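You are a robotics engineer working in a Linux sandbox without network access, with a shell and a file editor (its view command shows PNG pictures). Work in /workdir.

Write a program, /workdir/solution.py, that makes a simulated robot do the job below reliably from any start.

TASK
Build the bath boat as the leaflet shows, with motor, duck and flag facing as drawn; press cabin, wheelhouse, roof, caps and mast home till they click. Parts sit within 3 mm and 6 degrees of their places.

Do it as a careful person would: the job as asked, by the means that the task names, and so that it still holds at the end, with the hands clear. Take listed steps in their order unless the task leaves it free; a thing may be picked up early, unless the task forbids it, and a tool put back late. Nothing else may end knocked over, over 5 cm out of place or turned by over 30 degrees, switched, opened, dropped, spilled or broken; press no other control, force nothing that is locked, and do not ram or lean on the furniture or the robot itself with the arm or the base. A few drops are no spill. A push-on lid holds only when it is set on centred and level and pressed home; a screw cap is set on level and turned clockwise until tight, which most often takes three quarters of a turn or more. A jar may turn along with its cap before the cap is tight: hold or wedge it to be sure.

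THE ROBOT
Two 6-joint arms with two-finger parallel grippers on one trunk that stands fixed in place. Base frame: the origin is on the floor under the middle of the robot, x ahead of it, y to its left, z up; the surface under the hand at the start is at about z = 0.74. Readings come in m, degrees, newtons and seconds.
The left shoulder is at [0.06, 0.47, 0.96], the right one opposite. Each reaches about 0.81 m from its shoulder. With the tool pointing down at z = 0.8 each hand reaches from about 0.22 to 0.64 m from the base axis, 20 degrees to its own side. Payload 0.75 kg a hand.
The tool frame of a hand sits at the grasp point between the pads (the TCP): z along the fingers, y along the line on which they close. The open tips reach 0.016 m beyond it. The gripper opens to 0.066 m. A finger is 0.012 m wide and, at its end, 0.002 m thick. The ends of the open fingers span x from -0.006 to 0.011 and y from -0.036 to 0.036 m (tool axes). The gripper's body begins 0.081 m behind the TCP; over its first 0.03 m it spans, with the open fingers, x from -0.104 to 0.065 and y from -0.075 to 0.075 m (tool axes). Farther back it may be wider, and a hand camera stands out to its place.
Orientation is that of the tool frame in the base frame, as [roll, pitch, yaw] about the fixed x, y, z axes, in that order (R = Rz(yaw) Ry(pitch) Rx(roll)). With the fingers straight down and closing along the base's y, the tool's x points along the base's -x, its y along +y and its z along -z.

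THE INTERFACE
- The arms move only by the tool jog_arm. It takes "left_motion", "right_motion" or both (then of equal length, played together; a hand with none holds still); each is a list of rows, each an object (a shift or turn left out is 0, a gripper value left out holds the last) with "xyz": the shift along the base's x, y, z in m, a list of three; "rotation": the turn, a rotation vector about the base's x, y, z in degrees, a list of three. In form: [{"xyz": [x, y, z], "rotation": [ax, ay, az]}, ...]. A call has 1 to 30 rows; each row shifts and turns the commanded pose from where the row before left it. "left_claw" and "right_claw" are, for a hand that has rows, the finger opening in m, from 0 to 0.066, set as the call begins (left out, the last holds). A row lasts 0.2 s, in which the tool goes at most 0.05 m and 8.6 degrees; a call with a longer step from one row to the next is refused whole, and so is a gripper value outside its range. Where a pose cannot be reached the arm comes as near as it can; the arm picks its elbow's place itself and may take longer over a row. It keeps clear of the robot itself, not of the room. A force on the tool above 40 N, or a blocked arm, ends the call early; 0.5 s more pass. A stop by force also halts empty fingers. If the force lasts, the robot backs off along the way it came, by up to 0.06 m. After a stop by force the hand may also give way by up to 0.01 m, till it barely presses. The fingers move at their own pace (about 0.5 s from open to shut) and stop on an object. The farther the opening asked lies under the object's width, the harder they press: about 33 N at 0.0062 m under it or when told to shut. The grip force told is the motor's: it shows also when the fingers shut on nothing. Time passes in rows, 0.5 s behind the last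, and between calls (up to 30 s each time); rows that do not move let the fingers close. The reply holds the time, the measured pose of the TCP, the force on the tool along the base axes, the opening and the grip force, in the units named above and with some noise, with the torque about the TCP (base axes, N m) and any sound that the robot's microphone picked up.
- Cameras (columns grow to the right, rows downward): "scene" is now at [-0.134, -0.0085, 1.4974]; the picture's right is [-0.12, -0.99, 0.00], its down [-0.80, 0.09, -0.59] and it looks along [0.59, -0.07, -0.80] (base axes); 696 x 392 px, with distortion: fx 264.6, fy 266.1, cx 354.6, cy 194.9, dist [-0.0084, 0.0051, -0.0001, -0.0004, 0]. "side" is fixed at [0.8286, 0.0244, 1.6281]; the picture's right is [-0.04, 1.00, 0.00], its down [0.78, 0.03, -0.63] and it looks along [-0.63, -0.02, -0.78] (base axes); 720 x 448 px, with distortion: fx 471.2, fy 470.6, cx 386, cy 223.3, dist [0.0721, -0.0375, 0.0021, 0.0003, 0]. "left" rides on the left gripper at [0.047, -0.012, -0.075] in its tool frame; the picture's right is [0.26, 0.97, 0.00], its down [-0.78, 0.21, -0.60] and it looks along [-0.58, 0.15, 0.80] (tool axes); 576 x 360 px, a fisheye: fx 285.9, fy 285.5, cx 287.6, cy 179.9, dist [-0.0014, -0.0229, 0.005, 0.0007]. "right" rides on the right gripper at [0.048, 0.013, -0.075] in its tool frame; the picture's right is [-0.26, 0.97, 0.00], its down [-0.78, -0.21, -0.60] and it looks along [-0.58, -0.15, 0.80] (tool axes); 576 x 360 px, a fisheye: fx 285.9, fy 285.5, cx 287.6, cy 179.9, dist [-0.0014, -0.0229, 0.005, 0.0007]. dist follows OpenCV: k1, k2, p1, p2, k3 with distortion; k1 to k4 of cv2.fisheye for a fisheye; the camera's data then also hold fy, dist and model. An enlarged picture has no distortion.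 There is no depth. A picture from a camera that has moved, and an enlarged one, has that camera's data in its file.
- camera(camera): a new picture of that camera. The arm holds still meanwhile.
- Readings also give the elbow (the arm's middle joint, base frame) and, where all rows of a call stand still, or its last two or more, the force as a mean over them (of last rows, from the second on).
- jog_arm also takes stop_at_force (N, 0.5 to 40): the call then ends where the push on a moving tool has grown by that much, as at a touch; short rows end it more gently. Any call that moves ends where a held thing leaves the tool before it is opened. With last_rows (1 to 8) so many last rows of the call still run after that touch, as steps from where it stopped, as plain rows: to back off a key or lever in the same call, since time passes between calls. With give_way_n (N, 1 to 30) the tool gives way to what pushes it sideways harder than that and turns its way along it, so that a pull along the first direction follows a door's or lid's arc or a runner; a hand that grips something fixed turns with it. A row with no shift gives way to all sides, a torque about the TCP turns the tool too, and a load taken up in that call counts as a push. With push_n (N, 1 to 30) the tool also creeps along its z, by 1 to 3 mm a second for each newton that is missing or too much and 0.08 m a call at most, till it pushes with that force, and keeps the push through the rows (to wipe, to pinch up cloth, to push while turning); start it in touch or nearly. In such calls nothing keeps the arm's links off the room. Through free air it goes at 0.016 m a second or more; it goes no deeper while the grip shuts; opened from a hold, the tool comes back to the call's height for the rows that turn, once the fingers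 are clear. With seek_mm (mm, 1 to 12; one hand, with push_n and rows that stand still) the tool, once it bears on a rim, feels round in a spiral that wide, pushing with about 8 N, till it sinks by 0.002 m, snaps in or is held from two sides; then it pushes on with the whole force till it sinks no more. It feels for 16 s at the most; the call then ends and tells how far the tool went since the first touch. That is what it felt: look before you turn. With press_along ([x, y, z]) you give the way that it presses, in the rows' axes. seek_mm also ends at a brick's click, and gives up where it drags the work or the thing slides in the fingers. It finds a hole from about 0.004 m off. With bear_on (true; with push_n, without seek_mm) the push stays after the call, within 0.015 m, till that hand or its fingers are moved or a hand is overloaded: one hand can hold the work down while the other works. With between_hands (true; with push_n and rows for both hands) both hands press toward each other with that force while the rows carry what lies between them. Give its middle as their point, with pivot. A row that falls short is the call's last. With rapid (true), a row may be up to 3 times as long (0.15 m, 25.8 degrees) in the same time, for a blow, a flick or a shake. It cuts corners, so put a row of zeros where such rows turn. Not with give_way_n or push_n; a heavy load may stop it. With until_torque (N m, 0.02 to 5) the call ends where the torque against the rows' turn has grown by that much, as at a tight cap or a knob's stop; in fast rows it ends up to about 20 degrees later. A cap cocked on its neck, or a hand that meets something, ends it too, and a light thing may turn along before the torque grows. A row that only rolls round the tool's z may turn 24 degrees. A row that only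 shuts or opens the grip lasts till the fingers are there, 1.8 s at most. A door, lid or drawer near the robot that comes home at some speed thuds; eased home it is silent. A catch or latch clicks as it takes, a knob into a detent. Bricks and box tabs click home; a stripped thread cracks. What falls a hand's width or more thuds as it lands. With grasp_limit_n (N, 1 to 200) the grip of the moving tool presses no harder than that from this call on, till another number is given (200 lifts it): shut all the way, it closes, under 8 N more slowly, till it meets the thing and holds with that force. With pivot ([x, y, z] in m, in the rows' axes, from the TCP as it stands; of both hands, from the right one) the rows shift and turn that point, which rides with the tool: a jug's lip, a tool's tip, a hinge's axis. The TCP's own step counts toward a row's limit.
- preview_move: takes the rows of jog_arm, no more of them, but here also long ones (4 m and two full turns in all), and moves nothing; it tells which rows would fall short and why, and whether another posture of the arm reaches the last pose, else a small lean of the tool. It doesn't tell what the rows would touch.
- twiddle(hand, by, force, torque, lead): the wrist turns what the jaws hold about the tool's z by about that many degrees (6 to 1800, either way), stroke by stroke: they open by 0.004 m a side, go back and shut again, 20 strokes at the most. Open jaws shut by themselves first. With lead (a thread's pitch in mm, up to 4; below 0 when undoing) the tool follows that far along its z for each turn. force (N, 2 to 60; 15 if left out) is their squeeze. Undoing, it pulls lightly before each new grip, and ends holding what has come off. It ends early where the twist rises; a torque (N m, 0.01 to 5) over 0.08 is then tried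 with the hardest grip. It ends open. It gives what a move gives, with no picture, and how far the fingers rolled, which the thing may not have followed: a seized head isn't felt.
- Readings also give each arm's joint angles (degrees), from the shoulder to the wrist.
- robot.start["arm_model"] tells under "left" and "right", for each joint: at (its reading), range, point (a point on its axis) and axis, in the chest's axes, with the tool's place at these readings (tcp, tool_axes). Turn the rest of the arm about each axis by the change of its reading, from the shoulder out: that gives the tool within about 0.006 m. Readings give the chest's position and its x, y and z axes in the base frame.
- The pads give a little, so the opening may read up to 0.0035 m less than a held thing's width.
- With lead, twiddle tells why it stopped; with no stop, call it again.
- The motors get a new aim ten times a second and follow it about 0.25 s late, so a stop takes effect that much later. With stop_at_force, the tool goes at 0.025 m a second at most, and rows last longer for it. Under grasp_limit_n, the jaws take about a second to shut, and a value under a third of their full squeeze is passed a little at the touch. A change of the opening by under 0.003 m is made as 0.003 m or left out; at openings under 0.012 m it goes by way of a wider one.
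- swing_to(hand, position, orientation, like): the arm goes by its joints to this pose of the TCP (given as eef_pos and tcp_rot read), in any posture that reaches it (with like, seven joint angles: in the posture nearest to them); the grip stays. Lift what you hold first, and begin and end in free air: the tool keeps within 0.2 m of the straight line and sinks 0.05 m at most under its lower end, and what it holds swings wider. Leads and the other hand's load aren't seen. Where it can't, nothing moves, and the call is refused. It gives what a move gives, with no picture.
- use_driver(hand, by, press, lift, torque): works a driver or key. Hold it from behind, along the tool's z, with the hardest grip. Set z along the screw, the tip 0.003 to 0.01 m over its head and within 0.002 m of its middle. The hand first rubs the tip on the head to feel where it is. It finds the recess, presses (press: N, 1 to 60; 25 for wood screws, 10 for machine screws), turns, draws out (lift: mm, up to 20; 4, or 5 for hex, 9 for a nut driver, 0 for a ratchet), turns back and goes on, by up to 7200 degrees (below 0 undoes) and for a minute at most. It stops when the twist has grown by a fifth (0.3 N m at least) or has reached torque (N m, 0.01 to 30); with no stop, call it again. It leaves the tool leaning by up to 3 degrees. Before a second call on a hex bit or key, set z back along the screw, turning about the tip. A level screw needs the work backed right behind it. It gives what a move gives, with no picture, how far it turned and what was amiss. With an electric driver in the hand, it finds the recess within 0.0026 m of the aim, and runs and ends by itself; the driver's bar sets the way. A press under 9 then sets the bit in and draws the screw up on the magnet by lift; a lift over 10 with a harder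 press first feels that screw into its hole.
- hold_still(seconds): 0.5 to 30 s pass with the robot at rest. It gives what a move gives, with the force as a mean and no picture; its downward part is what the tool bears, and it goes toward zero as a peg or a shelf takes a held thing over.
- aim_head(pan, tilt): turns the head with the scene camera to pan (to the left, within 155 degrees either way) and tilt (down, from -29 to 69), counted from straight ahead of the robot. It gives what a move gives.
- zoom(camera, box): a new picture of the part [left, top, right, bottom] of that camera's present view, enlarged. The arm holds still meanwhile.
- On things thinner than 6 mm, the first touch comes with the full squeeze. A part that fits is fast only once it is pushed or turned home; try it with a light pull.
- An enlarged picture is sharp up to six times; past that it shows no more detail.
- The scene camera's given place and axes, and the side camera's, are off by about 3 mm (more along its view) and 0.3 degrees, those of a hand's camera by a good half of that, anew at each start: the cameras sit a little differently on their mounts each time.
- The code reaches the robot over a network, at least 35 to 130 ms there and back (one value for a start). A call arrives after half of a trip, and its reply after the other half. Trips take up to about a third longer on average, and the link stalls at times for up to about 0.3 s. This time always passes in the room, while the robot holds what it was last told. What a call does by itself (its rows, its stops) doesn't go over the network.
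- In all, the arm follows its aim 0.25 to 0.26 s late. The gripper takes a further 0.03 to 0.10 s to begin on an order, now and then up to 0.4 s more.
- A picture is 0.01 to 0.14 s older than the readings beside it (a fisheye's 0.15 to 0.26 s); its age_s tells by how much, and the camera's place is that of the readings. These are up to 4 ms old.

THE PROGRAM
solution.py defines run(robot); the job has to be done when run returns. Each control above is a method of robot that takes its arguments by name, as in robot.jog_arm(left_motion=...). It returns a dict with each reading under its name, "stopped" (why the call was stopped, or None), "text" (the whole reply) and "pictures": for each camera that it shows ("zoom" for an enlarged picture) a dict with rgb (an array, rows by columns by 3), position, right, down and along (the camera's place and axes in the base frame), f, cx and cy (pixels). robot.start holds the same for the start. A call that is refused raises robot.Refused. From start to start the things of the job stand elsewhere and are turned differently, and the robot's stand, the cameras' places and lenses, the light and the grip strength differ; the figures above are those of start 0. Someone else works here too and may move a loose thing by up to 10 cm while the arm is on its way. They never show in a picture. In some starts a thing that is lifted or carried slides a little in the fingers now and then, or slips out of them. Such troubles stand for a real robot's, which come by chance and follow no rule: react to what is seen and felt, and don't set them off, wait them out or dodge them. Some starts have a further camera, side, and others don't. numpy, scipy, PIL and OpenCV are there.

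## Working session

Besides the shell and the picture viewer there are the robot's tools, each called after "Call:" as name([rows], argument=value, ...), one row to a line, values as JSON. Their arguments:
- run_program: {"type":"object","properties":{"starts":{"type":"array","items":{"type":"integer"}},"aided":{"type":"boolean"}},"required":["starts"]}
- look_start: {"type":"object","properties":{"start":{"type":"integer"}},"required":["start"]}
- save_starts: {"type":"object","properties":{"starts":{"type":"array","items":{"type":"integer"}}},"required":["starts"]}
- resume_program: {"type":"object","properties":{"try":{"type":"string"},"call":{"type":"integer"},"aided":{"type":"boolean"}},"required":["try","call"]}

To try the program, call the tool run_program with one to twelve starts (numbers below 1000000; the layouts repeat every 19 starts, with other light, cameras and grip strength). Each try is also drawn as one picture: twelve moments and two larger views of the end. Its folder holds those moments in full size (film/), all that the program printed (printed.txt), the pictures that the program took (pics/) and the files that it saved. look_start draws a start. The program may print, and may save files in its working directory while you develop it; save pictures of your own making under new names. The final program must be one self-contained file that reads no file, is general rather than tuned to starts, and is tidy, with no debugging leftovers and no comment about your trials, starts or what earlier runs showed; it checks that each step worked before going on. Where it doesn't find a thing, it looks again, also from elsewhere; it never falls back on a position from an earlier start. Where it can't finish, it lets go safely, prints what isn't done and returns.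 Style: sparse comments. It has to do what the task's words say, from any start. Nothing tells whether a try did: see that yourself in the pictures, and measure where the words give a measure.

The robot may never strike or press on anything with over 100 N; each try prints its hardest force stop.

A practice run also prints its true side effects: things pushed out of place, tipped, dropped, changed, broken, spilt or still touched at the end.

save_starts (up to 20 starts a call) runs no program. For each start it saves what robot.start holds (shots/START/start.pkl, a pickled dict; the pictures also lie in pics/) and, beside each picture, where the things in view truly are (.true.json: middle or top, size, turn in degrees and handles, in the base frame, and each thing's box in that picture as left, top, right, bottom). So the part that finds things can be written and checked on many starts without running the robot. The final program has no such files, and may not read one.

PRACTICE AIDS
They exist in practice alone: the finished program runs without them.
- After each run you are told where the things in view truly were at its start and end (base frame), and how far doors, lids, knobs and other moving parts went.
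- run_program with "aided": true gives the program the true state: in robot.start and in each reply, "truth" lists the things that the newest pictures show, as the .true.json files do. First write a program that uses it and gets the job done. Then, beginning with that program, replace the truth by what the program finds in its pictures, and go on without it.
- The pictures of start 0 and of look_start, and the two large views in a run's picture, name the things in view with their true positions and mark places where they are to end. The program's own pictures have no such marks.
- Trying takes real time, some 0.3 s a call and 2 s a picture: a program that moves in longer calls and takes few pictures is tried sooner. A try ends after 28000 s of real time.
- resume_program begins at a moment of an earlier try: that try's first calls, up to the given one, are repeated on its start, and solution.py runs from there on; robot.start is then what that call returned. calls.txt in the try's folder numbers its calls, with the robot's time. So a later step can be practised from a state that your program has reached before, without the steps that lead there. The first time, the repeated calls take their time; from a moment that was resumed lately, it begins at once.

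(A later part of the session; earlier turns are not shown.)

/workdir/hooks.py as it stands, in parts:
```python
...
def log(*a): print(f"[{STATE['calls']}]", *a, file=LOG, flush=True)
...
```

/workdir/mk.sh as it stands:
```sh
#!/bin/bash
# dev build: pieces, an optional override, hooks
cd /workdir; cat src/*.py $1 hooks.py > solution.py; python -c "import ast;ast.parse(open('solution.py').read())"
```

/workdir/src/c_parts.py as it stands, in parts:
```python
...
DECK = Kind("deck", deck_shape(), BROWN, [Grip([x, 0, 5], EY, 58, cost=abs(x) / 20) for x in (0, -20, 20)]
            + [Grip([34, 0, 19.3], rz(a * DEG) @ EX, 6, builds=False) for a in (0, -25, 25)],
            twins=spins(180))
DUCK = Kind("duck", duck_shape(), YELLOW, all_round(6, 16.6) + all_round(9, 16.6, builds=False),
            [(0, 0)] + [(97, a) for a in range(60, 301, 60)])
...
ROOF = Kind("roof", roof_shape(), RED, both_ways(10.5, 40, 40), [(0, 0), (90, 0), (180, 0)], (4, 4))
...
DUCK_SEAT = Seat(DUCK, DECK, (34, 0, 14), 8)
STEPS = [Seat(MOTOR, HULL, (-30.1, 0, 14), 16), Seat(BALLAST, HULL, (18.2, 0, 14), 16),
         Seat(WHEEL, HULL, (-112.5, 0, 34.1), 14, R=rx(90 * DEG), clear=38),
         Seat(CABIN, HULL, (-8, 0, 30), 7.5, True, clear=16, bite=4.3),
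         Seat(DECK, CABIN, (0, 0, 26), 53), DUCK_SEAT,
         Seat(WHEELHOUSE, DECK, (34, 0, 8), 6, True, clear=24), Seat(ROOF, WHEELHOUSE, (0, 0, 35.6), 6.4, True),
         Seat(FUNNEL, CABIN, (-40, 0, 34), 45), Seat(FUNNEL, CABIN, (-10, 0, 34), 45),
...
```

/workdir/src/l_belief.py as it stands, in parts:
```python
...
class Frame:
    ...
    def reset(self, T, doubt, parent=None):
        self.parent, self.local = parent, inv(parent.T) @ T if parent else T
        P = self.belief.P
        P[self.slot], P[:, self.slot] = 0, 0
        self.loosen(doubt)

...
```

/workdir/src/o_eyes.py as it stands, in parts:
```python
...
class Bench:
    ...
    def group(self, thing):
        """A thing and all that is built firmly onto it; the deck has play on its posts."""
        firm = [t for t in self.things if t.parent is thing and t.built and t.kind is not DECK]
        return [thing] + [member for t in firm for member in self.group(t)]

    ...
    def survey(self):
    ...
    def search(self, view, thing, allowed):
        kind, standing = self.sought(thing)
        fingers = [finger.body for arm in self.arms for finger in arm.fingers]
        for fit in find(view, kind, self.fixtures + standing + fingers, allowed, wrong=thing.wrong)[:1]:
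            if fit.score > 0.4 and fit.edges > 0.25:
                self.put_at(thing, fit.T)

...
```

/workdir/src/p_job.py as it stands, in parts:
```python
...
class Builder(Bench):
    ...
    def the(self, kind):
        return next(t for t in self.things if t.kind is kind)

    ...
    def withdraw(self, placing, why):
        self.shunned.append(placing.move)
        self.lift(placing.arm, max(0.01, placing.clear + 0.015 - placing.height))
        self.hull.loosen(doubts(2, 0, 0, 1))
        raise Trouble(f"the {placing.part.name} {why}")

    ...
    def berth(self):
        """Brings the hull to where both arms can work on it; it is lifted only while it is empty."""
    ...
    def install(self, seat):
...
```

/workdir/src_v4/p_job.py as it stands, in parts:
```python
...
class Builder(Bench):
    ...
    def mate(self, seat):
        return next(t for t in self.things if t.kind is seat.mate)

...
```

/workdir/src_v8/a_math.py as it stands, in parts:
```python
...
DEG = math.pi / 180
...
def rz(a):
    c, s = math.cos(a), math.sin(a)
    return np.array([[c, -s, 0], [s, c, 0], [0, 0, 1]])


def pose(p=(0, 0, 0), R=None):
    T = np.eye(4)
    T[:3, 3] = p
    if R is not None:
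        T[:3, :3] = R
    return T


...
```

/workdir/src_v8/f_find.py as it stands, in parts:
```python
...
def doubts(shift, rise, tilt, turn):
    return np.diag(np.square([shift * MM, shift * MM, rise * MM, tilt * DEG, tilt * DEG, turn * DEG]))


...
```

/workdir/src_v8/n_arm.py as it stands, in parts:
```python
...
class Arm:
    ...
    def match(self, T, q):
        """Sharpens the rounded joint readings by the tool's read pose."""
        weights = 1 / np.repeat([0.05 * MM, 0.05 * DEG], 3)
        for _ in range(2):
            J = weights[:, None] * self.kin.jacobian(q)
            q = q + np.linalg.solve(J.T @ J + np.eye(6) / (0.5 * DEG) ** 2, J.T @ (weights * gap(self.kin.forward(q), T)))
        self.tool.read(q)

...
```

```bash
cd /workdir && cat src/o_eyes.py
```

```text
# ---------------------------------------------------------------- keeping track of the things

SEARCH_ORDER = (HULL, DECK, WHEEL, CABIN, ROOF, MOTOR, CAP, CAP, RING, DUCK, MAST, WHEELHOUSE, FUNNEL, FUNNEL, BALLAST)


def model_doubt(sight, size):
    """How far a fit may be off for the shapes being a little wrong: most along the line of sight."""
    along, shape = np.outer(unit(sight), unit(sight)), 0.12 * MM / size
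    shift = (0.1 * MM + 0.001 * norm(sight)) ** 2 * np.eye(3) + (norm(sight) * (0.002 + shape)) ** 2 * along
    return block_diag(shift, (0.1 * DEG + shape) ** 2 * np.eye(3))


def in_line(view, body, others):
    """Those of the others that may hide part of a body."""
    eye = view.T[:3, 3]
    sight, size = middle(*body) - eye, body[0].radius
    hiding = []
    for shape, T in others:
        other = middle(shape, T) - eye
        cones = sum(math.asin(min(1, r / norm(v))) for r, v in ((size, sight), (shape.radius, other)))
        if shape in FINGERS.values() or (angle(sight, other) < cones and norm(other) - shape.radius < norm(sight) + size):
            hiding.append((shape, T))
    return hiding


def visible_share(view, bodies, hiding):
    uv, z = view.project(apply(bodies[0][1], surface(bodies[0][0], 6)))
    inside = float((view.holds(uv) & (z > 0.02)).mean())
    if inside < 0.03:
        return 0.0
    alone, amid = (len(Drawing(view, bodies + others, len(bodies), 40).inside(9999)[0]) for others in ([], hiding))
    return inside * amid / max(alone, 1)


def support(body, views, standing):
    """How well a body suits all the pictures that would show it; each comes with the fingers that are in it."""
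    merits = []
    for view, fingers in views:
        others = in_line(view, body, standing + fingers)
        if (not fingers or norm(middle(*body) - view.T[:3, 3]) < 0.4) and visible_share(view, [body], others) > 0.6:
            guess = best_shift(view.reduced(1.5), [body], others, 12)[1][0][1]
            fit = Fit(view, [body], doubts(6, 3, 5, 8), others, 6, guess)
            merits.append(fit.edges + PAINT_WEIGHT * min(fit.paint, 0.5) - 0.4)
            view.cache.clear()
    return (sum(merits) - 0.12) / (len(merits) + 1)


def convincing(fit):
    return fit.length >= 30 and fit.edges > 0.3 and (fit.score > 0.36 or fit.edges > 0.35)


def refuted(fit):
    return fit.length >= 30 and fit.edges < (0.24 if fit.paint < -0.8 else 0.15)


class Bench:
    """The two arms and the things on the table, as far as the cameras have shown them."""

    def __init__(self, robot):
        self.robot, self.belief = robot, Belief()
        self.arms = [Arm(robot, self.belief, name) for name in ("left", "right")]
        self.things = [Thing(self.belief, kind) for kind in SEARCH_ORDER]
        self.hull, self.furniture, self.boards = self.things[0], [(STAND, np.eye(4))], []
        self.caution, self.given_up, self.uneasy = 20, [], False

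    @property
    def fixtures(self):
        return self.furniture + [board.body for board in self.boards]

    def bodies(self, *without):
        held = [arm.held for arm in self.arms]
        return self.fixtures + [t.body for t in self.things if t.placed and t not in without and t not in held]

    def relief(self, *without):
        return Relief(self.bodies(*without))

    def group(self, thing):
        """A thing and all that is built firmly onto it; the deck has play on its posts."""
        firm = [t for t in self.things if t.parent is thing and t.built and t.kind is not DECK]
        return [thing] + [member for t in firm for member in self.group(t)]

    def inside(self, P):
        return self.between_boards.find_simplex(P[..., :2]) >= 0

    def park(self, arm):
        if not arm.parked:
            goal = pose([0.25, 0.46 * arm.side, 1.08], DOWN)
            arm.fly(goal, self.relief() if self.boards else Relief([(STAND, np.eye(4)), (UNSEEN, np.eye(4))]), self.caution)
            arm.parked = True

    def fly(self, arm, goal, descent=0.0):
        self.park(self.arms[arm is self.arms[0]])
        arm.fly(goal, self.relief(), self.caution, descent)

    def overview(self, pan=0):
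        """A sharp picture of the table from the head, with the arms out of the way."""
        for arm in self.arms:
            self.park(arm)
        self.robot.aim_head(pan=pan, tilt=52)
        whole = View(self.robot.camera(camera="scene")["pictures"]["scene"])
        uv = whole.project(np.array(list(itertools.product((0.18, 0.72), (-0.62, 0.62), (0.74, 0.8)))))[0]
        tile = whole.size // 6
        low, high = np.maximum(uv.min(0), 0), np.minimum(uv.max(0), whole.size) - tile
        xs, ys = (np.linspace(a, b, math.ceil((b - a) / (n - 3)) + 1).astype(int) for a, b, n in zip(low, high, tile))
        boxes = [[int(v) for v in (x, y, x + tile[0], y + tile[1])] for y in ys for x in xs]
        return View(stitched([self.robot.zoom(camera="scene", box=box)["pictures"]["zoom"] for box in boxes]))

    def survey(self):
        for pan in (0, 12, -12):
            view = self.overview(pan)
            self.search(view, self.hull, region(0.17, 0.56, -0.62, 0.62))
            fits = [find(view, kind, self.bodies(), region(0.17, 0.5, *sorted((0.1 * side, 0.55 * side))), 3)
                    for kind, side in zip(BOARDS, (1, -1))]
            if all(found and found[0].edges > 0.2 for found in fits):
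                break
        else:
            raise Trouble("the parts boards are not in sight")
        for kind, (fit, *_) in zip(BOARDS, fits):
            self.boards.append(Thing(self.belief, kind))
            self.boards[-1].reset(pose([*fit.T[:2, 3], TABLE], rz(heading(fit.T))), doubts(4, 0.1, 0.02, 1))
        self.centre = np.mean([board.T[:3, 3] for board in self.boards], 0)
        self.between_boards = Delaunay(np.vstack([apply(board.T, board.shape.convex)[:, :2] for board in self.boards]))
        for kind, offset in ((LEAFLET, (0.3, 0, 0)), (TRAY, (0.29, 0.4, 0)), (TRAY, (0.29, -0.4, 0))):
            T = fit_near(view, kind, self.centre + offset, self.bodies()).T
            self.furniture.append((kind.shape, pose([*T[:2, 3], TABLE], rz(heading(T)))))
        for thing in self.things:
            if not thing.known:
                self.search(view, thing, self.near_boards(0.0))
        self.tour(view, 0.03)

    def near_boards(self, more):
        x, y, _ = self.centre
        return region(max(0.17, x - 0.14 - more), x + 0.21 + more, y - 0.53 - more, y + 0.53 + more)

    def sought(self, thing):
        """What to look for, which is a thing with all that it carries, and the other things that stand about."""
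        kind, load = thing.kind, [t for t in self.things if t.rides_on(thing)]
        if load:
            kind = Kind(kind.name, merged([(t.shape, inv(thing.T) @ t.T) for t in [thing, *load]]), kind.paint, kind.grips)
        return kind, [t.body for t in self.things if t.known and t is not thing and t not in load]

    def search(self, view, thing, allowed):
        kind, standing = self.sought(thing)
        fingers = [finger.body for arm in self.arms for finger in arm.fingers]
        for fit in find(view, kind, self.fixtures + standing + fingers, allowed, wrong=thing.wrong)[:1]:
            if fit.score > 0.4 and fit.edges > 0.25:
                self.put_at(thing, fit.T)

    def weigh(self, views, thing, allowed):
        """Puts a thing where several pictures agree best that it is."""
        kind, standing = self.sought(thing)
        poses = []
        for view, fingers in views:
            poses += [fit.T for fit in find(view, kind, self.fixtures + standing + fingers, allowed)[:3] if fit.edges > 0.25]
            view.cache.clear()
        if thing.known:
            poses = [thing.T] + [T for T in poses if norm(middle(thing.shape, T) - thing.middle) > 0.015]
        supports = [support((kind.shape, T), views, standing + self.furniture[:1])
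                    - 0.08 * mistakes(kind.shape, T, thing.wrong) for T in poses]
        if poses and max(supports) > (max(supports[0] + 0.03, -0.02) if thing.known else -0.08):
            self.put_at(thing, poses[np.argmax(supports)])

    def put_at(self, thing, T):
        if thing is self.hull:
            thing.reset(pose([*T[:2, 3], TABLE], rz(heading(T))), doubts(5, 3, 0.5, 3))
        else:
            thing.reset(T, doubts(5, 4, 6, 6))
        thing.known = thing.placed = True
        thing.rested = thing.sure = False
        thing.facing = 0.0
        self.rest(thing)

    def lose(self, thing):
        if not thing.sure:
            thing.wrong.append(thing.middle)
        thing.hand_over(None)
        thing.known = False

    def rest(self, thing):
        """Takes in that a loose thing touches the ground and does not sink into it."""
        if thing.parent:
            return
        margin = 0.001
        if self.boards:
            H = min(self.boards, key=lambda board: norm(board.middle - thing.middle)).relative_to(thing)[:2]
            margin += math.sqrt(np.diag(H @ self.belief.P @ H.T).max())
        if not thing.rested:
            self.settle(thing, margin)
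        points = apply(thing.T, thing.shape.convex)
        sunk = (ground(points, self.fixtures, -2 * margin) - points[:, 2]).max()
        if sunk > 0.0012:
            thing.loosen(doubts(0.3, 0.5, 1, 0) * (sunk / MM) ** 2)
            self.belief.observe(thing.relative_to(None)[2:3], np.array([sunk]), [0.3 * MM])

    def settle(self, thing, margin):
        """A thing lies flat where it can; else its lowest point is on the ground. Boards' edges are known within margin."""
        T, H, P = thing.T, thing.relative_to(None), self.belief.P
        points = apply(T, thing.shape.convex)
        heights = np.array([ground(points, self.fixtures, grown) for grown in (-margin, margin)])
        flat = levelled(thing.kind, -T[2, :3])
        upright = abs(flat[2]) > 0.5
        axes = np.array([unit(np.cross(T[:3, 2], EZ))] if thing.kind.rolls and not upright else [EX, EY])
        turn = axes @ rotvec(align(T[:3, :3] @ flat, -EZ))
        wobble = math.sqrt(np.diag(axes @ H[3:] @ P @ H[3:].T @ axes.T).max())
        even = np.ptp(heights) == 0 or thing is self.hull
        lies_flat = norm(turn) < 15 * DEG if even else norm(turn) < 2.5 * DEG and wobble < 1.2 * DEG
        if lies_flat and (upright or thing.kind not in (DUCK, MAST)):
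            height = TABLE if thing is self.hull else heights.max()
            rise = height + ((thing.shape.convex - thing.shape.middle) @ flat).max() - thing.middle[2]
            rows, residual = np.vstack([H[2], axes @ H[3:]]), np.r_[rise, turn]
            spread = np.array([0.25 * MM] + [0.1 * DEG + 0.1 * MM / thing.shape.radius] * len(axes))
        elif even or (wobble < 2 * DEG and norm(turn) > 4 * DEG):
            k = points[:, 2].argmin()
            if np.ptp(heights[:, k]) > 0 and points[k, 2] > TABLE + 0.004:
                return
            rows = (lever(points[k] - thing.middle) @ H)[2:3]
            residual, spread = heights[:1, k] - points[k, 2], np.array([0.5 * MM + wobble * thing.shape.radius / 2])
        else:
            return
        if np.all(residual ** 2 < 12 * (np.diag(rows @ P @ rows.T) + 4 * spread ** 2)):
            self.belief.observe(rows, residual, spread)
            thing.rested = len(rows) > 1 or wobble < DEG

    def track(self, view, camera, group, hiding, beat=0.0):
        """Fits a rigid group to a hand's picture and, if that convinces, takes it into the belief."""
        rough = None
        while True:
            view.T, bodies = camera.T, [t.body for t in group]
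            others = in_line(view, bodies[0], [t.body for t in hiding])
            centre = middle(*bodies[0])
            H = lever(centre) @ (group[0].jacobian() - camera.jacobian())
            doubt = H @ self.belief.P @ H.T + model_doubt(centre - view.T[:3, 3], bodies[0][0].radius)
            outline = Drawing(view, bodies + others, len(bodies), 60).outline(60)
            if len(outline.P) < 12:
                return rough
            J = sensitivity(view, *outline.locate(view), centre)
            reach, guess = 6 if rough else 2.5 * math.sqrt(np.percentile(((J @ doubt) * J).sum(1), 80)), None
            if reach > 16:
                small = view.reduced(min(reach / 16, 8))
                guess = best_shift(small, bodies, others, 18)[1][0][1]
                reach = min(reach, 4 * view.f / small.f + 6)
            fit = Fit(view, bodies, doubt, others, max(reach, 6), guess)
            fit.taken = convincing(fit) and fit.edges > beat and fit.change @ fit.prior @ fit.change < 60
            if not fit.taken:
                return rough or fit
            final = rough or (guess is None and norm(fit.change[:3]) < 2 * MM and norm(fit.change[3:]) < 2 * DEG)
            self.belief.absorb(H, doubt, fit, final)
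            if final:
                return fit
            rough = fit

    def hiding(self, arm, group):
        elsewhere = [other.held for other in self.arms if other is not arm]
        return arm.fingers + [t for t in self.things if t.known and t not in group + elsewhere]

    def look(self, arm, *focus):
        """Takes a picture with a hand's camera and follows up the things in it. Returns those that were recognised."""
        self.view = view = arm.photo()
        eye, seen = view.T[:3, 3], []
        if not arm.held and arm.width > 0.06 and self.caution:
            self.track(view, arm.camera, arm.fingers, [])
        near = [t for t in self.things if t.known and norm(t.middle - eye) < 0.3 + t.shape.radius
                and (t in focus or not t.parent or (t.kind is DECK and t.built))]
        for thing in sorted(near, key=lambda t: (t.parent is not None, t in focus and t is not self.hull,
                                                 -t.shape.radius / norm(t.middle - eye))):
            if thing.known and self.follow_up(view, arm, thing, thing in focus):
                seen.append(thing)
                self.rest(thing)
        for board in self.boards if seen and self.caution else ():
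            if norm(board.middle - eye) < 0.35:
                self.track(view, arm.camera, [board], self.hiding(arm, []))
        for thing in seen:
            self.rest(thing)
        return seen

    def follow_up(self, view, arm, thing, wanted):
        """Brings a thing's pose up to date; one that is plainly not there counts as lost."""
        view.T, group = arm.camera.T, self.group(thing)
        hiding = self.hiding(arm, group)
        share = visible_share(view, [t.body for t in group], in_line(view, thing.body, [t.body for t in hiding]))
        fit = share > (0.04 if wanted or thing is self.hull else 0.5) and self.track(view, arm.camera, group, hiding)
        if not fit:
            return False
        plain = share > (0.25 if wanted or thing is self.hull else 0.75)
        if not fit.taken and (wanted or (plain and (refuted(fit) or convincing(fit)))):
            fit = self.find_again(view, arm, thing, fit) or fit
        thing.doubted = plain and not fit.taken and refuted(fit)
        if thing.doubted and not thing.built and thing is not arm.held:
            self.lose(thing)
        if fit.taken and share > 0.7 and not thing.built:
            if not thing.sure or (wanted and not (thing is arm.held and thing.kind is MAST)):
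                self.check_twins(view, arm, thing, fit.others)
            if thing.kind is DUCK:
                self.check_facing(view, arm, thing, fit.others)
        return fit.taken

    def find_again(self, view, arm, thing, first):
        """Looks more widely round the place where a thing was expected."""
        group, held = self.group(thing), thing is arm.held
        hiding, beat = self.hiding(arm, group), 0.0 if convincing(first) else first.edges + 0.08
        if thing is self.hull:
            strays = [] if held else [doubts(6, 0.3, 0.3, 3), doubts(20, 0.3, 0.3, 10)]
        elif held:
            strays = [np.diag(np.square([4 * MM, MM, 4 * MM, 4 * DEG, 14 * DEG, 4 * DEG]))]
        else:
            strays = [doubts(1.5, 0.5, 0.5, 3) if thing.built else doubts(4, 3, 5, 8)]
        for doubt in strays:
            before = self.belief.P.copy()
            thing.loosen(doubt)
            fit = self.track(view, arm.camera, group, hiding, beat)
            if fit and fit.taken:
                thing.rested = False
                return fit
            self.belief.P = before
        if thing is self.hull or thing.built:
            return None
        view.T, others = arm.camera.T, [t.body for t in hiding]
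        if held:
            fit = fit_in_hand(view, thing.body, arm.tool.T, first.others)
            if convincing(fit) and fit.edges > first.edges + 0.12:
                return self.turn_to(view, arm, thing, fit.T)
        else:
            fit = fit_near(view, thing.kind, thing.middle, self.fixtures + others)
            if fit.edges > max(0.4, beat) and fit.score > 0.5 and apart(thing.shape, fit.T, others):
                self.put_at(thing, fit.T)
                return self.track(view, arm.camera, group, hiding)
        return None

    def turn_to(self, view, arm, thing, T):
        thing.local, thing.rested = thing.local @ inv(thing.T) @ T, False
        thing.loosen(doubts(1.5, 1.5, 4, 8))
        return self.track(view, arm.camera, [thing], self.hiding(arm, [thing]))

    def check_twins(self, view, arm, thing, others):
        """Tries the poses that look nearly the same, lying flat where a thing seems to lean, and all after a missed grasp."""
        view.T, doubt, kind = arm.camera.T, doubts(1.5, 1.5, 4, 12), thing.kind
        fit = Fit(view, [thing.body], doubt, others, 6)
        rivals, down = [fit.T @ turn for turn in kind.twins], -thing.T[2, :3]
        if not thing.parent and angle(levelled(kind, down), down) > 3 * DEG:
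            flat = thing.T @ about(thing.shape.middle / MM, align(levelled(kind, down), down))
            rivals.append(grounded(view, thing.shape, flat, self.fixtures))
        if thing.missed and not thing.parent:
            rivals.append(fit_near(view, kind, thing.middle, self.fixtures + others).T)
        best = best_of(view, fit, rivals, doubt, 0.06 if thing.sure else 0.02)
        if best is not fit:
            self.turn_to(view, arm, thing, best.T)
        thing.sure = thing.sure or norm(thing.middle - view.T[:3, 3]) < 0.2

    def check_facing(self, view, arm, duck, others):
        """The beak is small and often hidden, so what the pictures say of it is added up."""
        view.T = arm.camera.T
        duck.facing = 0.9 * duck.facing + beak_evidence(view, duck.T, others)
        best = duck.facing.argmax()
        if duck.facing[best] > duck.facing[[-1, 0, 1]].max() + 0.02:
            duck.facing = np.roll(duck.facing, -best)
            self.turn_to(view, arm, duck, duck.T @ DUCK_TURNS[best])

    def vantage(self, arm, target, away, turn=None):
        """A pose from which a hand's camera sees a spot from so far away, and what it costs."""
        yaws = np.arange(0, 360, 15) * DEG
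        sight = apply(arm.mount, away * unit([0, -0.12, 1]))
        T = np.array([pose(target - rz(yaw) @ DOWN @ sight, rz(yaw) @ DOWN) for yaw in yaws])
        cost = posture_cost(arm.tool, T) + (0 if turn is None else 1 - np.cos(yaws - turn))
        cost[self.relief().clearance(placed(T, arm.points(WIDE)), 15 + self.caution)[0] < (15 + self.caution) * MM] = np.inf
        return T[cost.argmin()], cost.min()

    def tour(self, overview, more):
        """Each hand looks over its side of the table, which tells how it truly sits and settles doubtful things."""
        spots = ((0.0, 0.0, 1.0), (0.1, 0.2, 2.6), (0.1, 0.42, 0.8), (-0.04, 0.4, -1.2), (-0.04, 0.2, 0.0))
        views, seen = [(overview, [])], []
        overview.cache.clear()
        for arm, (x, y, turn) in itertools.product(self.arms, spots):
            target = self.centre + [x, y * arm.side, 0] if y or not self.hull.known else self.hull.middle
            T, cost = self.vantage(arm, target, 0.27, -turn * arm.side)
            if np.isfinite(cost) and not arm.held:
                self.fly(arm, T)
                arm.grip(WIDE)
                seen += self.look(arm)
                self.view.T, self.view.cache = arm.camera.T, {}
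                views.append((self.view, [finger.body for finger in arm.fingers]))
        for thing in self.things:
            if not (thing.known and (thing.parent or thing.sure or (seen.count(thing) > 1 and not thing.wrong))):
                self.weigh(views, thing, self.near_boards(more))

    def review(self, view):
        """Loose parts that the head's picture does not show at their places count as lost."""
        standing = [t for t in self.things if t.known and not any(t is arm.held for arm in self.arms)]
        for thing in standing:
            if not thing.parent and thing is not self.hull:
                others = in_line(view, thing.body, [t.body for t in standing if t is not thing]) + self.furniture[:1]
                guess = best_shift(view.reduced(1.5), [thing.body], others, 12)[1][0][1]
                fit = Fit(view, [thing.body], doubts(8, 2, 3, 4), others, 6, guess)
                if fit.score < 0.36 and visible_share(view, [thing.body], others) > 0.6:
                    self.lose(thing)

    def locate(self, *wanted):
        """Looks for lost things from the head and, where one of the wanted stays in doubt, with the hands."""
        if self.uneasy or any(not t.known and (t in wanted or t not in self.given_up) for t in self.things):
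            view, self.uneasy = self.overview(), False
            self.review(view)
            lost = [t for t in self.things if not t.known]
            for thing in lost:
                self.search(view, thing, self.near_boards(0.1))
            if any(t in lost and (t.wrong or not t.known) for t in wanted):
                self.tour(view, 0.1)
        self.given_up = [t for t in self.things if not t.known]
        for thing in wanted:
            if not thing.known:
                thing.wrong = []
                raise Trouble(f"the {thing.name} is not in sight")
```

```bash
cd /workdir && cat > land.py <<'E'
import re,glob,sys
n=0;hits=[]
for f in sorted(glob.glob('runs/03[034]_start*/log.txt')):
    ctx=''
    for l in open(f):
        m=re.match(r'\[(\d+)\] (PICK|PUT|SETDOWN|STEP|LETGO)(.*)',l)
        if m: ctx=m.group(2)+m.group(3)
        m=re.search(r'\[(\d+)\]\s+[lr] go p\[(.*?)\] off \[(.*?)\] \[(.*?)\] F \[(.*?)\] w(\S+) (T?)',l)
        if m:
            n+=1
            off=[float(x) for x in m.group(3).split(',')]; F=[int(x) for x in m.group(5).split(',')]
            if not m.group(7) and off[2]>1.0 and F[2]>=14 and ctx.startswith('PICK'): hits.append((f[5:-8],m.group(1),ctx,m.group(2),off,F,m.group(6)))
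print(n,len(hits))
for h in hits: print(*h)
E
python3 land.py | head -60
```

```text
9431 5
034_start70 392 PICK wheelhouse 0.4201, 0.2061, 0.7976 [4.7, -3.3, 10.6] [-3, 5, 18] 43.8
034_start70 393 PICK wheelhouse 0.4218, 0.2046, 0.7971 [7.1, -5.4, 19.2] [-2, 3, 26] 43.8
034_start70 394 PICK wheelhouse 0.4238, 0.2037, 0.797 [9.7, -6.6, 24.2] [-4, 6, 30] 43.8
034_start74 472 PICK wheelhouse 0.3742, 0.2534, 0.7984 [3.0, -2.3, 10.3] [-6, 5, 22] 44.2
034_start74 473 PICK wheelhouse 0.3751, 0.2529, 0.798 [4.7, -3.2, 18.6] [-11, 8, 36] 45.1
```

```bash
cd /workdir && sed -n 225,276p src/c_parts.py && grep -n "DUCK_TURNS" src/*.py && grep -n "def beak_evidence" -A22 src/*.py
```

```text
             twins=[about([0, 0, 15], ry(a * 90 * DEG) @ rz(b * math.pi)) for a in range(4) for b in (0, 1)][1:])
BALLAST = Kind("ballast", ballast_shape(), STEEL,
               all_round(21.5, 22) + all_round(8.5, 22) + all_round(15, 22, builds=False),
               [(0, 0), (90, 0)], (24, 24), True)
WHEEL = Kind("paddle wheel", wheel_shape(), RED,
             [Grip(rz(a * DEG) @ [19.5, 0, 0], EZ, 44) for a in range(0, 360, 15)]
             + all_round(29, 6, builds=False) + all_round(-29, 6, builds=False),
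             [(90, 0), (90, 22), (26, 0), (26, 22)], (8, 24), True, spins(15, 30))
CABIN = Kind("cabin", cabin_shape(), WHITE,
             [Grip([0, 0, 14], EY, 56)] + [Grip([-25, 0, z], EX, 37.8, builds=False) for z in (40, 52)],
             [(0, 0), (90, 90), (90, 270)], twins=spins(180) + [about([0, 0, 13], turn(math.pi)) for turn in (rx, ry)])
DECK = Kind("deck", deck_shape(), BROWN, [Grip([x, 0, 5], EY, 58, cost=abs(x) / 20) for x in (0, -20, 20)]
            + [Grip([34, 0, 19.3], rz(a * DEG) @ EX, 6, builds=False) for a in (0, -25, 25)],
            twins=spins(180))
DUCK = Kind("duck", duck_shape(), YELLOW, all_round(6, 16.6) + all_round(9, 16.6, builds=False),
            [(0, 0)] + [(97, a) for a in range(60, 301, 60)])
DUCK_TURNS = spins(*range(0, 360, 5))
WHEELHOUSE = Kind("wheelhouse", wheelhouse_shape(), WHITE, both_ways(10, 34, 34), [(0, 0), (90, 0), (180, 0)], (4, 4),
                  twins=[about([0, 0, 21], rx(math.pi))])
ROOF = Kind("roof", roof_shape(), RED, both_ways(10.5, 40, 40), [(0, 0), (90, 0), (180, 0)], (4, 4))
FUNNEL = Kind("funnel", funnel_shape(), BLACK, all_round(22, 22) + all_round(14, 22), [(0, 0), (90, 0)], (24, 24), True)
CAP = Kind("cap", cap_shape(), ORANGE, all_round(6, 24) + all_round(9, 24, cost=0.3),
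           [(0, 0), (90, 0), (180, 0)], (24, 24), twins=[about([0, 0, 6.45], rx(math.pi))])
RING = Kind("life ring", ring_shape(), ORANGE, all_round(5, 36.4) + all_round(6.3, 36.4, cost=1.0),
            [(0, 0)], (4, 24), True, spins(30, 60))
MAST = Kind("mast", mast_shape(), WHITE,
            all_round(45, 17) + [grip for z in (27, 61) for grip in all_round(z, 7.8, builds=False, cost=1.0)],
            [(90, a) for a in (80, 110, 250, 280)], twins=spins(*range(40, 360, 40)))
BOARDS = [Kind("board", board_shape(rails), GREY) for rails in (True, False)]
TRAY = Kind("cable tray", tray_shape(), WHITE)
LEAFLET = Kind("leaflet", leaflet_shape(), WHITE)


class Seat:
    """Where a part belongs on its mate, and whether it clicks.

    Heights above that: entry, where it first touches; caught, where it is surely in; clear, where it has room."""

    def __init__(self, kind, mate, place, entry, clicks=False, R=None, clear=0, bite=2.8):
        self.kind, self.mate, self.local, self.clicks = kind, mate, pose(np.multiply(place, MM), R), clicks
        self.entry, self.caught, self.clear = entry * MM, (entry - bite) * MM, max(entry, clear) * MM


DUCK_SEAT = Seat(DUCK, DECK, (34, 0, 14), 8)
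STEPS = [Seat(MOTOR, HULL, (-30.1, 0, 14), 16), Seat(BALLAST, HULL, (18.2, 0, 14), 16),
         Seat(WHEEL, HULL, (-112.5, 0, 34.1), 14, R=rx(90 * DEG), clear=38),
         Seat(CABIN, HULL, (-8, 0, 30), 7.5, True, clear=16, bite=4.3),
         Seat(DECK, CABIN, (0, 0, 26), 53), DUCK_SEAT,
         Seat(WHEELHOUSE, DECK, (34, 0, 8), 6, True, clear=24), Seat(ROOF, WHEELHOUSE, (0, 0, 35.6), 6.4, True),
         Seat(FUNNEL, CABIN, (-40, 0, 34), 45), Seat(FUNNEL, CABIN, (-10, 0, 34), 45),
         Seat(CAP, CABIN, (-40, 0, 70), 9.2, True), Seat(CAP, CABIN, (-10, 0, 70), 9.2, True),
         Seat(RING, HULL, (90.4, 0, 30), 16), Seat(MAST, HULL, (90.4, 0, 30), 16, True)]
src/c_parts.py:241:DUCK_TURNS = spins(*range(0, 360, 5))
src/f_find.py:142:    for turn in DUCK_TURNS:
src/o_eyes.py:358:            self.turn_to(view, arm, duck, duck.T @ DUCK_TURNS[best])
src/p_job.py:280:            duck.reset(ahead @ DUCK_TURNS[evidence.argmax()], doubts(0.6, 0.5, 1.5, 4), placing.mate)
src/f_find.py:138:def beak_evidence(view, T, others):
src/f_find.py-139-    """For each turn of the duck about its axis: how well a beak there suits the picture."""
src/f_find.py-140-    small = view.reduced(view.f / view.project(middle(DUCK.shape, T))[1] / 2400)
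src/f_find.py-141-    odds, evidence = colour_odds()[[ORANGE, YELLOW]][:, small.bins()], []
src/f_find.py-142-    for turn in DUCK_TURNS:
src/f_find.py-143-        drawing = Drawing(small, [(DUCK.shape, T @ turn)] + others, 1, 150)
src/f_find.py-144-        outline = drawing.outline(500)
src/f_find.py-145-        _, uv, _, across = outline.locate(small)
src/f_find.py-146-        x, y = uv.round().astype(int).T
src/f_find.py-147-        edges = (small.grain()[y, x] * (across[:, 0] - 1j * across[:, 1]) ** 2).real - 0.3
src/f_find.py-148-        spots, paints = drawing.inside(3000)
src/f_find.py-149-        orange, yellow = odds[:, spots[:, 1], spots[:, 0]]
src/f_find.py-150-        evidence.append(edges @ (outline.colours == ORANGE).any(1) / max(len(uv), 100)
src/f_find.py-151-                        + (orange - np.maximum(yellow, 0)) @ (paints == ORANGE) / max(len(spots), 1000))
src/f_find.py-152-    return np.array(evidence)
```

```bash
cd /workdir && cat > exp/redo.py <<'E'
def build(self):
    self.survey(); self.caution = 0; self.berth()
    for seat in STEPS:
        if seat is DUCK_SEAT:
            good = seat.local; seat.local = good @ pose(R=rz(12 * DEG))
            self.install(seat); seat.local = good
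            duck = self.the(DUCK); duck.reset(self.the(DECK).T @ good, doubts(0.6, 0.5, 1.5, 2.5), self.the(DECK)); duck.built = True
        else:
            self.install(seat)
        if seat.kind is ROOF: break
Builder.build=build
_mind = Builder.mind_duck
def mind_duck(self, placing):
    log('MIND duck retakes', self.retakes)
    _mind(self, placing)
    if self.retakes == 0:
        log('MIND did not notice; forced')
        duck = self.the(DUCK)
        duck.reset(placing.mate.T @ DUCK_SEAT.local @ pose(R=rz(12 * DEG)), doubts(0.6, 0.5, 1.5, 4), placing.mate)
        duck.built, duck.facing = False, 0.0
        self.retakes += 1
        self.withdraw(placing, "has turned the duck")
Builder.mind_duck = mind_duck
E
./mk.sh exp/redo.py
```

```text
(no output)
```

Call:
run_program(starts=[70,71,73,74])

```text
start 70: the program ran to its end; ended at 1076 s after 633 calls; force stops 0; side effects: none; picture: runs/035_start70/film.png
truly, at the start (base frame, m): toy boat hull middle [0.34, -0.08, 0.763], turned -104.0 degrees; ballast weight middle [0.347, 0.135, 0.763], turned 150.0 degrees; clockwork motor middle [0.428, 0.073, 0.752], turned -48.0 degrees; paddle wheel middle [0.394, 0.3, 0.775], turned -91.0 degrees; upper deck middle [0.224, 0.277, 0.759], turned -91.0 degrees; duck captain middle [0.435, 0.151, 0.761], turned -36.0 degrees; boat funnel middle [0.444, -0.391, 0.766], turned -75.0 degrees; boat funnel middle [0.231, -0.484, 0.766], turned 9.0 degrees; toy life ring middle [0.373, -0.413, 0.753], turned 36.0 degrees; boat cabin middle [0.314, 0.275, 0.787], turned -91.0 degrees; wheelhouse middle [0.411, 0.206, 0.765], turned 41.0 degrees; wheelhouse roof middle [0.329, -0.279, 0.755], turned 129.0 degrees; funnel cap middle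 [0.32, -0.346, 0.754], turned -96.0 degrees; funnel cap middle [0.32, -0.47, 0.754], turned 104.0 degrees; flag mast middle [0.43, -0.321, 0.752], turned 110.0 degrees; boat parts board middle [0.318, 0.23, 0.747], turned -91.0 degrees
truly, at the end (base frame, m): toy boat hull middle [0.282, -0.035, 0.763], turned -90.0 degrees; ballast weight middle [0.282, -0.054, 0.769], turned -36.0 degrees; clockwork motor middle [0.282, -0.006, 0.77], turned -90.0 degrees; paddle wheel middle [0.283, 0.076, 0.774], turned -90.0 degrees; upper deck middle [0.283, -0.028, 0.807], turned -89.0 degrees; duck captain middle [0.284, -0.063, 0.824], turned -88.0 degrees; boat funnel middle [0.444, -0.391, 0.766], turned -75.0 degrees; boat funnel middle [0.231, -0.484, 0.766], turned 9.0 degrees; toy life ring middle [0.373, -0.413, 0.753], turned 36.0 degrees; boat cabin middle [0.282, -0.028, 0.81], turned -90.0 degrees; wheelhouse middle [0.283, -0.062, 0.825], turned 91.0 degrees; wheelhouse roof middle [0.283, -0.062, 0.848], turned -179.0 degrees; funnel cap middle [0.32, -0.346, 0.754], turned -96.0 degrees; funnel cap middle [0.32, -0.47, 0.754], turned 104.0 degrees; flag mast middle [0.43, -0.321, 0.752], turned 110.0 degrees; boat trim board middle [0.321, -0.388, 0.752], turned -93.0 degrees
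done 9 calls 633 looks 104 real 1068s cpu 79s

start 71: the program ran to its end; ended at 1111 s after 629 calls; force stops 0; side effects: none; picture: runs/035_start71/film.png
truly, at the start (base frame, m): toy boat hull middle [0.407, -0.09, 0.763], turned 78.0 degrees; ballast weight middle [0.436, 0.375, 0.751], turned 2.0 degrees; clockwork motor middle [0.467, 0.266, 0.763], turned -89.0 degrees; paddle wheel middle [0.391, 0.115, 0.775], turned -2.0 degrees; upper deck middle [0.228, 0.257, 0.759], turned -89.0 degrees; duck captain middle [0.281, 0.157, 0.761], turned 89.0 degrees; boat funnel middle [0.352, -0.263, 0.766], turned 60.0 degrees; boat funnel middle [0.449, -0.497, 0.766], turned 45.0 degrees; toy life ring middle [0.328, -0.512, 0.752], turned 28.0 degrees; boat cabin middle [0.318, 0.259, 0.787], turned -89.0 degrees; wheelhouse middle [0.325, 0.093, 0.765], turned -57.0 degrees; wheelhouse roof middle [0.264, -0.322, 0.755], turned -67.0 degrees; funnel cap middle [0.377, -0.308, 0.754], turned -172.0 degrees; funnel cap middle [0.405, -0.261, 0.754], turned 6.0 degrees; flag mast middle [0.457, -0.354, 0.751], turned 164.0 degrees; boat trim board middle [0.33, -0.385, 0.752], turned -90.0 degrees
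truly, at the end (base frame, m): toy boat hull middle [0.329, -0.019, 0.763], turned -16.0 degrees; ballast weight middle [0.347, -0.024, 0.769], turned -107.0 degrees; clockwork motor middle [0.301, -0.011, 0.77], turned -16.0 degrees; paddle wheel middle [0.222, 0.011, 0.774], turned -16.0 degrees; upper deck middle [0.322, -0.018, 0.807], turned -18.0 degrees; duck captain middle [0.355, -0.029, 0.824], turned -19.0 degrees; boat funnel middle [0.352, -0.263, 0.766], turned 60.0 degrees; boat funnel middle [0.449, -0.497, 0.766], turned 45.0 degrees; toy life ring middle [0.328, -0.512, 0.752], turned 28.0 degrees; boat cabin middle [0.322, -0.017, 0.81], turned -16.0 degrees; wheelhouse middle [0.354, -0.029, 0.825], turned 72.0 degrees; wheelhouse roof middle [0.354, -0.029, 0.848], turned 72.0 degrees; funnel cap middle [0.377, -0.308, 0.754], turned -172.0 degrees; funnel cap middle [0.405, -0.261, 0.754], turned 6.0 degrees; flag mast middle [0.457, -0.354, 0.751], turned 164.0 degrees; boat trim board middle [0.33, -0.385, 0.752], turned -90.0 degrees
done 9 calls 629 looks 100 real 1094s cpu 86s

start 73: the program ran to its end; ended at 961 s after 572 calls; force stops 0; side effects: none; picture: runs/035_start73/film.png
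truly, at the start (base frame, m): toy boat hull middle [0.426, -0.117, 0.763], turned 74.0 degrees; ballast weight middle [0.385, 0.046, 0.763], turned 77.0 degrees; clockwork motor middle [0.283, 0.045, 0.764], turned -92.0 degrees; paddle wheel middle [0.417, 0.238, 0.775], turned 105.0 degrees; upper deck middle [0.296, 0.241, 0.759], turned 179.0 degrees; duck captain middle [0.296, 0.307, 0.753], turned -105.0 degrees; boat funnel middle [0.346, -0.486, 0.766], turned -122.0 degrees; boat funnel middle [0.228, -0.425, 0.766], turned -108.0 degrees; toy life ring middle [0.406, -0.46, 0.753], turned -42.0 degrees; boat cabin middle [0.31, 0.132, 0.776], turned -81.0 degrees; wheelhouse middle [0.414, 0.163, 0.765], turned 69.0 degrees; wheelhouse roof middle [0.283, -0.392, 0.755], turned -26.0 degrees; funnel cap middle [0.46, -0.513, 0.752], turned -81.0 degrees; funnel cap middle [0.316, -0.532, 0.754], turned 128.0 degrees; flag mast middle [0.392, -0.385, 0.754], turned -83.0 degrees; boat parts board middle [0.307, 0.163, 0.747], turned -91.0 degrees
truly, at the end (base frame, m): toy boat hull middle [0.314, -0.021, 0.763], turned 4.0 degrees; ballast weight middle [0.332, -0.019, 0.769], turned -137.0 degrees; clockwork motor middle [0.285, -0.023, 0.77], turned 4.0 degrees; paddle wheel middle [0.203, -0.03, 0.774], turned -176.0 degrees; upper deck middle [0.306, -0.02, 0.807], turned 5.0 degrees; duck captain middle [0.341, -0.017, 0.824], turned 5.0 degrees; boat funnel middle [0.346, -0.486, 0.766], turned -122.0 degrees; boat funnel middle [0.228, -0.425, 0.766], turned -108.0 degrees; toy life ring middle [0.406, -0.46, 0.753], turned -42.0 degrees; boat cabin middle [0.306, -0.021, 0.81], turned 4.0 degrees; wheelhouse middle [0.34, -0.017, 0.825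], turned 94.0 degrees; wheelhouse roof middle [0.34, -0.017, 0.848], turned 94.0 degrees; funnel cap middle [0.46, -0.513, 0.752], turned -81.0 degrees; funnel cap middle [0.316, -0.532, 0.754], turned 128.0 degrees; flag mast middle [0.392, -0.385, 0.754], turned -83.0 degrees; boat trim board middle [0.315, -0.446, 0.752], turned -86.0 degrees
done 9 calls 572 looks 92 real 951s cpu 62s

start 74: the program ran to its end; ended at 1058 s after 631 calls; force stops 0; side effects: none; picture: runs/035_start74/film.png
truly, at the start (base frame, m): toy boat hull middle [0.457, 0.022, 0.763], turned 1.0 degrees; ballast weight middle [0.586, 0.272, 0.751], turned 90.0 degrees; clockwork motor middle [0.444, 0.256, 0.764], turned 144.0 degrees; paddle wheel middle [0.505, 0.396, 0.775], turned -90.0 degrees; upper deck middle [0.335, 0.37, 0.759], turned -90.0 degrees; duck captain middle [0.488, 0.444, 0.761], turned 163.0 degrees; boat funnel middle [0.54, -0.128, 0.751], turned -2.0 degrees; boat funnel middle [0.516, -0.448, 0.751], turned 174.0 degrees; toy life ring middle [0.392, -0.401, 0.753], turned 47.0 degrees; boat cabin middle [0.425, 0.37, 0.787], turned -90.0 degrees; wheelhouse middle [0.372, 0.251, 0.765], turned 65.0 degrees; wheelhouse roof middle [0.376, -0.182, 0.755], turned 58.0 degrees; funnel cap middle [0.375, -0.337, 0.754], turned -164.0 degrees; funnel cap middle [0.525, -0.209, 0.754], turned 128.0 degrees; flag mast middle [0.356, -0.276, 0.754], turned 27.0 degrees; boat parts board middle [0.43, 0.325, 0.747], turned -90.0 degrees
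truly, at the end (base frame, m): toy boat hull middle [0.353, 0.005, 0.763], turned -88.0 degrees; ballast weight middle [0.355, -0.014, 0.769], turned -162.0 degrees; clockwork motor middle [0.353, 0.034, 0.77], turned -88.0 degrees; paddle wheel middle [0.351, 0.117, 0.774], turned -89.0 degrees; upper deck middle [0.354, 0.013, 0.807], turned -86.0 degrees; duck captain middle [0.356, -0.022, 0.824], turned -87.0 degrees; boat funnel middle [0.54, -0.128, 0.751], turned -2.0 degrees; boat funnel middle [0.516, -0.448, 0.751], turned 174.0 degrees; toy life ring middle [0.392, -0.401, 0.753], turned 47.0 degrees; boat cabin middle [0.353, 0.013, 0.81], turned -88.0 degrees; wheelhouse middle [0.356, -0.021, 0.825], turned 94.0 degrees; wheelhouse roof middle [0.356, -0.021, 0.848], turned 93.0 degrees; funnel cap middle [0.375, -0.337, 0.754], turned -164.0 degrees; funnel cap middle [0.525, -0.209, 0.754], turned 128.0 degrees; flag mast middle [0.356, -0.276, 0.754], turned 27.0 degrees; boat parts board middle [0.43, 0.325, 0.747], turned -90.0 degrees
done 9 calls 631 looks 98 real 1059s cpu 74s
```

```bash
cd /workdir; for s in 70 71 73 74; do echo == $s; grep -E "TROUBLE|STEP|MIND|LETGO|PLAN (duck|wheelh|cabin)|SITS duck|LOSE" runs/035_start$s/log.txt | cut -c1-170; done
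```

```text
== 70
[63] LOSE hull
[63] TROUBLE the hull is not where it was
[150] STEP 0 motor call 150
[220] STEP 1 ballast call 220
[259] STEP 2 paddle wheel call 259
[296] STEP 3 cabin call 296
[296] PLAN cabin left final True cost 0.1 lean 0->0 w56 goal [0.283, -0.023, 0.77]  t 0
[338] STEP 4 deck call 338
[409] STEP 5 duck call 409
[409] SITS duck False [-212.5, 152.7, -62.1] [0.0, 0.0, 42.2]
[409] PLAN duck left final True cost 1.3 lean 0->0 w17 goal [0.283, -0.061, 0.811]  t 0
[409] SITS duck False [-212.5, 152.7, -62.1] [0.0, 0.0, 42.2]
[452] SITS duck True [0.3, -0.2, 1.2] [0.1, 0.3, -0.1]
[452] STEP 6 wheelhouse call 452
[452] PLAN wheelhouse left final True cost 6.5 lean 60->30 w34 goal [0.285, -0.06, 0.805]  t 0
[487] MIND duck retakes 0
[490] TROUBLE the wheelhouse has turned the duck
[491] LETGO
[505] STEP 5 duck call 505
[505] SITS duck False [-0.3, 0.2, 0.4] [0.1, 0.7, 10.0]
[505] PLAN duck right final True cost 1.1 lean 1->0 w17 goal [0.285, -0.061, 0.811]  t 0
[505] SITS duck False [-0.3, 0.2, 0.4] [0.1, 0.7, 10.0]
[545] SITS duck True [0.2, 0.2, 0.3] [-0.4, 0.1, 0.0]
[545] PLAN wheelhouse left final True cost 2.2 lean 10->10 w34 goal [0.285, -0.061, 0.805]  t 0
[577] MIND duck retakes 1
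[586] STEP 7 roof call 586
== 71
[25] LOSE mast
[71] TROUBLE stopped in row 14 (right hand): the held thing left the tool; the commanded pose is now the measured one
[74] LOSE hull
[119] STEP 0 motor call 119
[157] STEP 1 ballast call 157
[228] STEP 2 paddle wheel call 228
[267] STEP 3 cabin call 267
[267] PLAN cabin left final True cost 0.0 lean 0->0 w56 goal [0.323, -0.011, 0.77]  t 0
[309] STEP 4 deck call 309
[378] STEP 5 duck call 378
[378] SITS duck False [-123.9, 151.9, -64.7] [-0.6, 0.8, 92.4]
[378] PLAN duck left final True cost 1.3 lean 0->1 w17 goal [0.356, -0.02, 0.811]  t 0
[378] SITS duck False [-123.9, 151.9, -64.7] [-0.6, 0.8, 92.4]
[416] SITS duck True [-0.2, -0.1, 0.3] [-0.1, 0.4, 1.1]
[416] STEP 6 wheelhouse call 416
[416] PLAN wheelhouse left final False cost 8.8 lean 0->0 w34 goal [0.269, 0.15, 0.765]  t 0
[445] PLAN wheelhouse left final True cost 6.3 lean 60->30 w34 goal [0.356, -0.02, 0.805]  t 0
[478] MIND duck retakes 0
[481] TROUBLE the wheelhouse has turned the duck
[482] LETGO
[496] STEP 5 duck call 496
[496] SITS duck False [-0.4, 0.3, 0.1] [-0.2, 0.8, 15.0]
[496] PLAN duck right final True cost 1.1 lean 1->0 w17 goal [0.356, -0.02, 0.811]  t 0
[496] SITS duck False [-0.4, 0.3, 0.1] [-0.2, 0.8, 15.0]
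[540] SITS duck True [-0.3, 0.5, 0.2] [0.0, 0.4, 0.7]
[540] PLAN wheelhouse left final True cost 2.1 lean 10->10 w34 goal [0.355, -0.024, 0.805]  t 0
[575] MIND duck retakes 1
[583] STEP 7 roof call 583
== 73
[84] STEP 0 motor call 84
[123] STEP 1 ballast call 123
[162] STEP 2 paddle wheel call 162
[198] STEP 3 cabin call 198
[198] PLAN cabin left final False cost 7.0 lean 30->60 w38 goal [0.34, 0.1, 0.748]  t 0
[227] PLAN cabin left final True cost 0.0 lean 0->0 w56 goal [0.308, -0.033, 0.77]  t 0
[271] STEP 4 deck call 271
[311] STEP 5 duck call 311
[311] SITS duck False [-52.4, 339.6, -70.8] [-0.5, -0.2, -115.8]
[311] PLAN duck left final True cost 1.5 lean 0->0 w17 goal [0.344, -0.037, 0.81]  t 0
[311] SITS duck False [-52.4, 339.6, -70.8] [-0.5, -0.2, -115.8]
[353] SITS duck True [-0.3, -0.1, 0.0] [0.1, -0.0, -2.0]
[353] STEP 6 wheelhouse call 353
[353] PLAN wheelhouse left final False cost 7.0 lean 50->40 w34 goal [0.27, 0.18, 0.748]  t 0
[384] PLAN wheelhouse left final True cost 2.1 lean 0->0 w34 goal [0.342, -0.033, 0.805]  t 0
[418] MIND duck retakes 0
[418] MIND did not notice; forced
[421] TROUBLE the wheelhouse has turned the duck
[422] LETGO
[437] STEP 5 duck call 437
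[437] SITS duck False [-0.0, 0.2, -0.0] [0.0, -0.0, 12.0]
[437] PLAN duck right final True cost 1.2 lean 0->0 w17 goal [0.342, -0.032, 0.811]  t 0
[437] SITS duck False [-0.0, 0.2, -0.0] [0.0, -0.0, 12.0]
[480] SITS duck True [-0.0, -0.1, 0.3] [-0.3, 0.2, -0.6]
[480] PLAN wheelhouse left final True cost 2.1 lean 0->1 w34 goal [0.343, -0.029, 0.805]  t 0
[517] MIND duck retakes 1
[526] STEP 7 roof call 526
== 74
[79] TROUBLE stopped in row 6 (left hand): the held thing left the tool; the commanded pose is now the measured one
[82] LOSE hull
[126] TROUBLE the hull has slid in the fingers
[143] STEP 0 motor call 143
[181] STEP 1 ballast call 181
[257] STEP 2 paddle wheel call 257
[294] STEP 3 cabin call 294
[294] PLAN cabin left final True cost 0.0 lean 0->0 w56 goal [0.346, 0.007, 0.77]  t 0
[336] STEP 4 deck call 336
[379] STEP 5 duck call 379
[379] SITS duck False [-468.3, 148.7, -60.4] [0.0, 0.1, -121.4]
[379] PLAN duck left final True cost 1.5 lean 0->0 w17 goal [0.349, -0.028, 0.811]  t 0
[379] SITS duck False [-468.3, 148.7, -60.4] [0.0, 0.1, -121.4]
[423] SITS duck True [0.1, 0.3, 1.3] [-0.1, 0.1, 2.3]
[423] STEP 6 wheelhouse call 423
[423] PLAN wheelhouse left final False cost 8.8 lean 0->0 w34 goal [0.44, 0.301, 0.765]  t 0
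[455] PLAN wheelhouse left final True cost 6.3 lean 60->30 w34 goal [0.346, -0.026, 0.805]  t 0
[487] MIND duck retakes 0
[490] TROUBLE the wheelhouse has turned the duck
[491] LETGO
[505] STEP 5 duck call 505
[505] SITS duck False [-0.2, 0.5, 0.3] [0.3, 1.0, 15.0]
[505] PLAN duck right final True cost 1.1 lean 1->0 w17 goal [0.347, -0.026, 0.811]  t 0
[505] SITS duck False [-0.2, 0.5, 0.3] [0.3, 1.0, 15.0]
[543] SITS duck True [-0.5, 0.2, 0.0] [-0.2, 0.3, -1.7]
[543] PLAN wheelhouse left final True cost 2.1 lean 0->0 w34 goal [0.348, -0.027, 0.805]  t 0
[579] MIND duck retakes 1
[588] STEP 7 roof call 588
```

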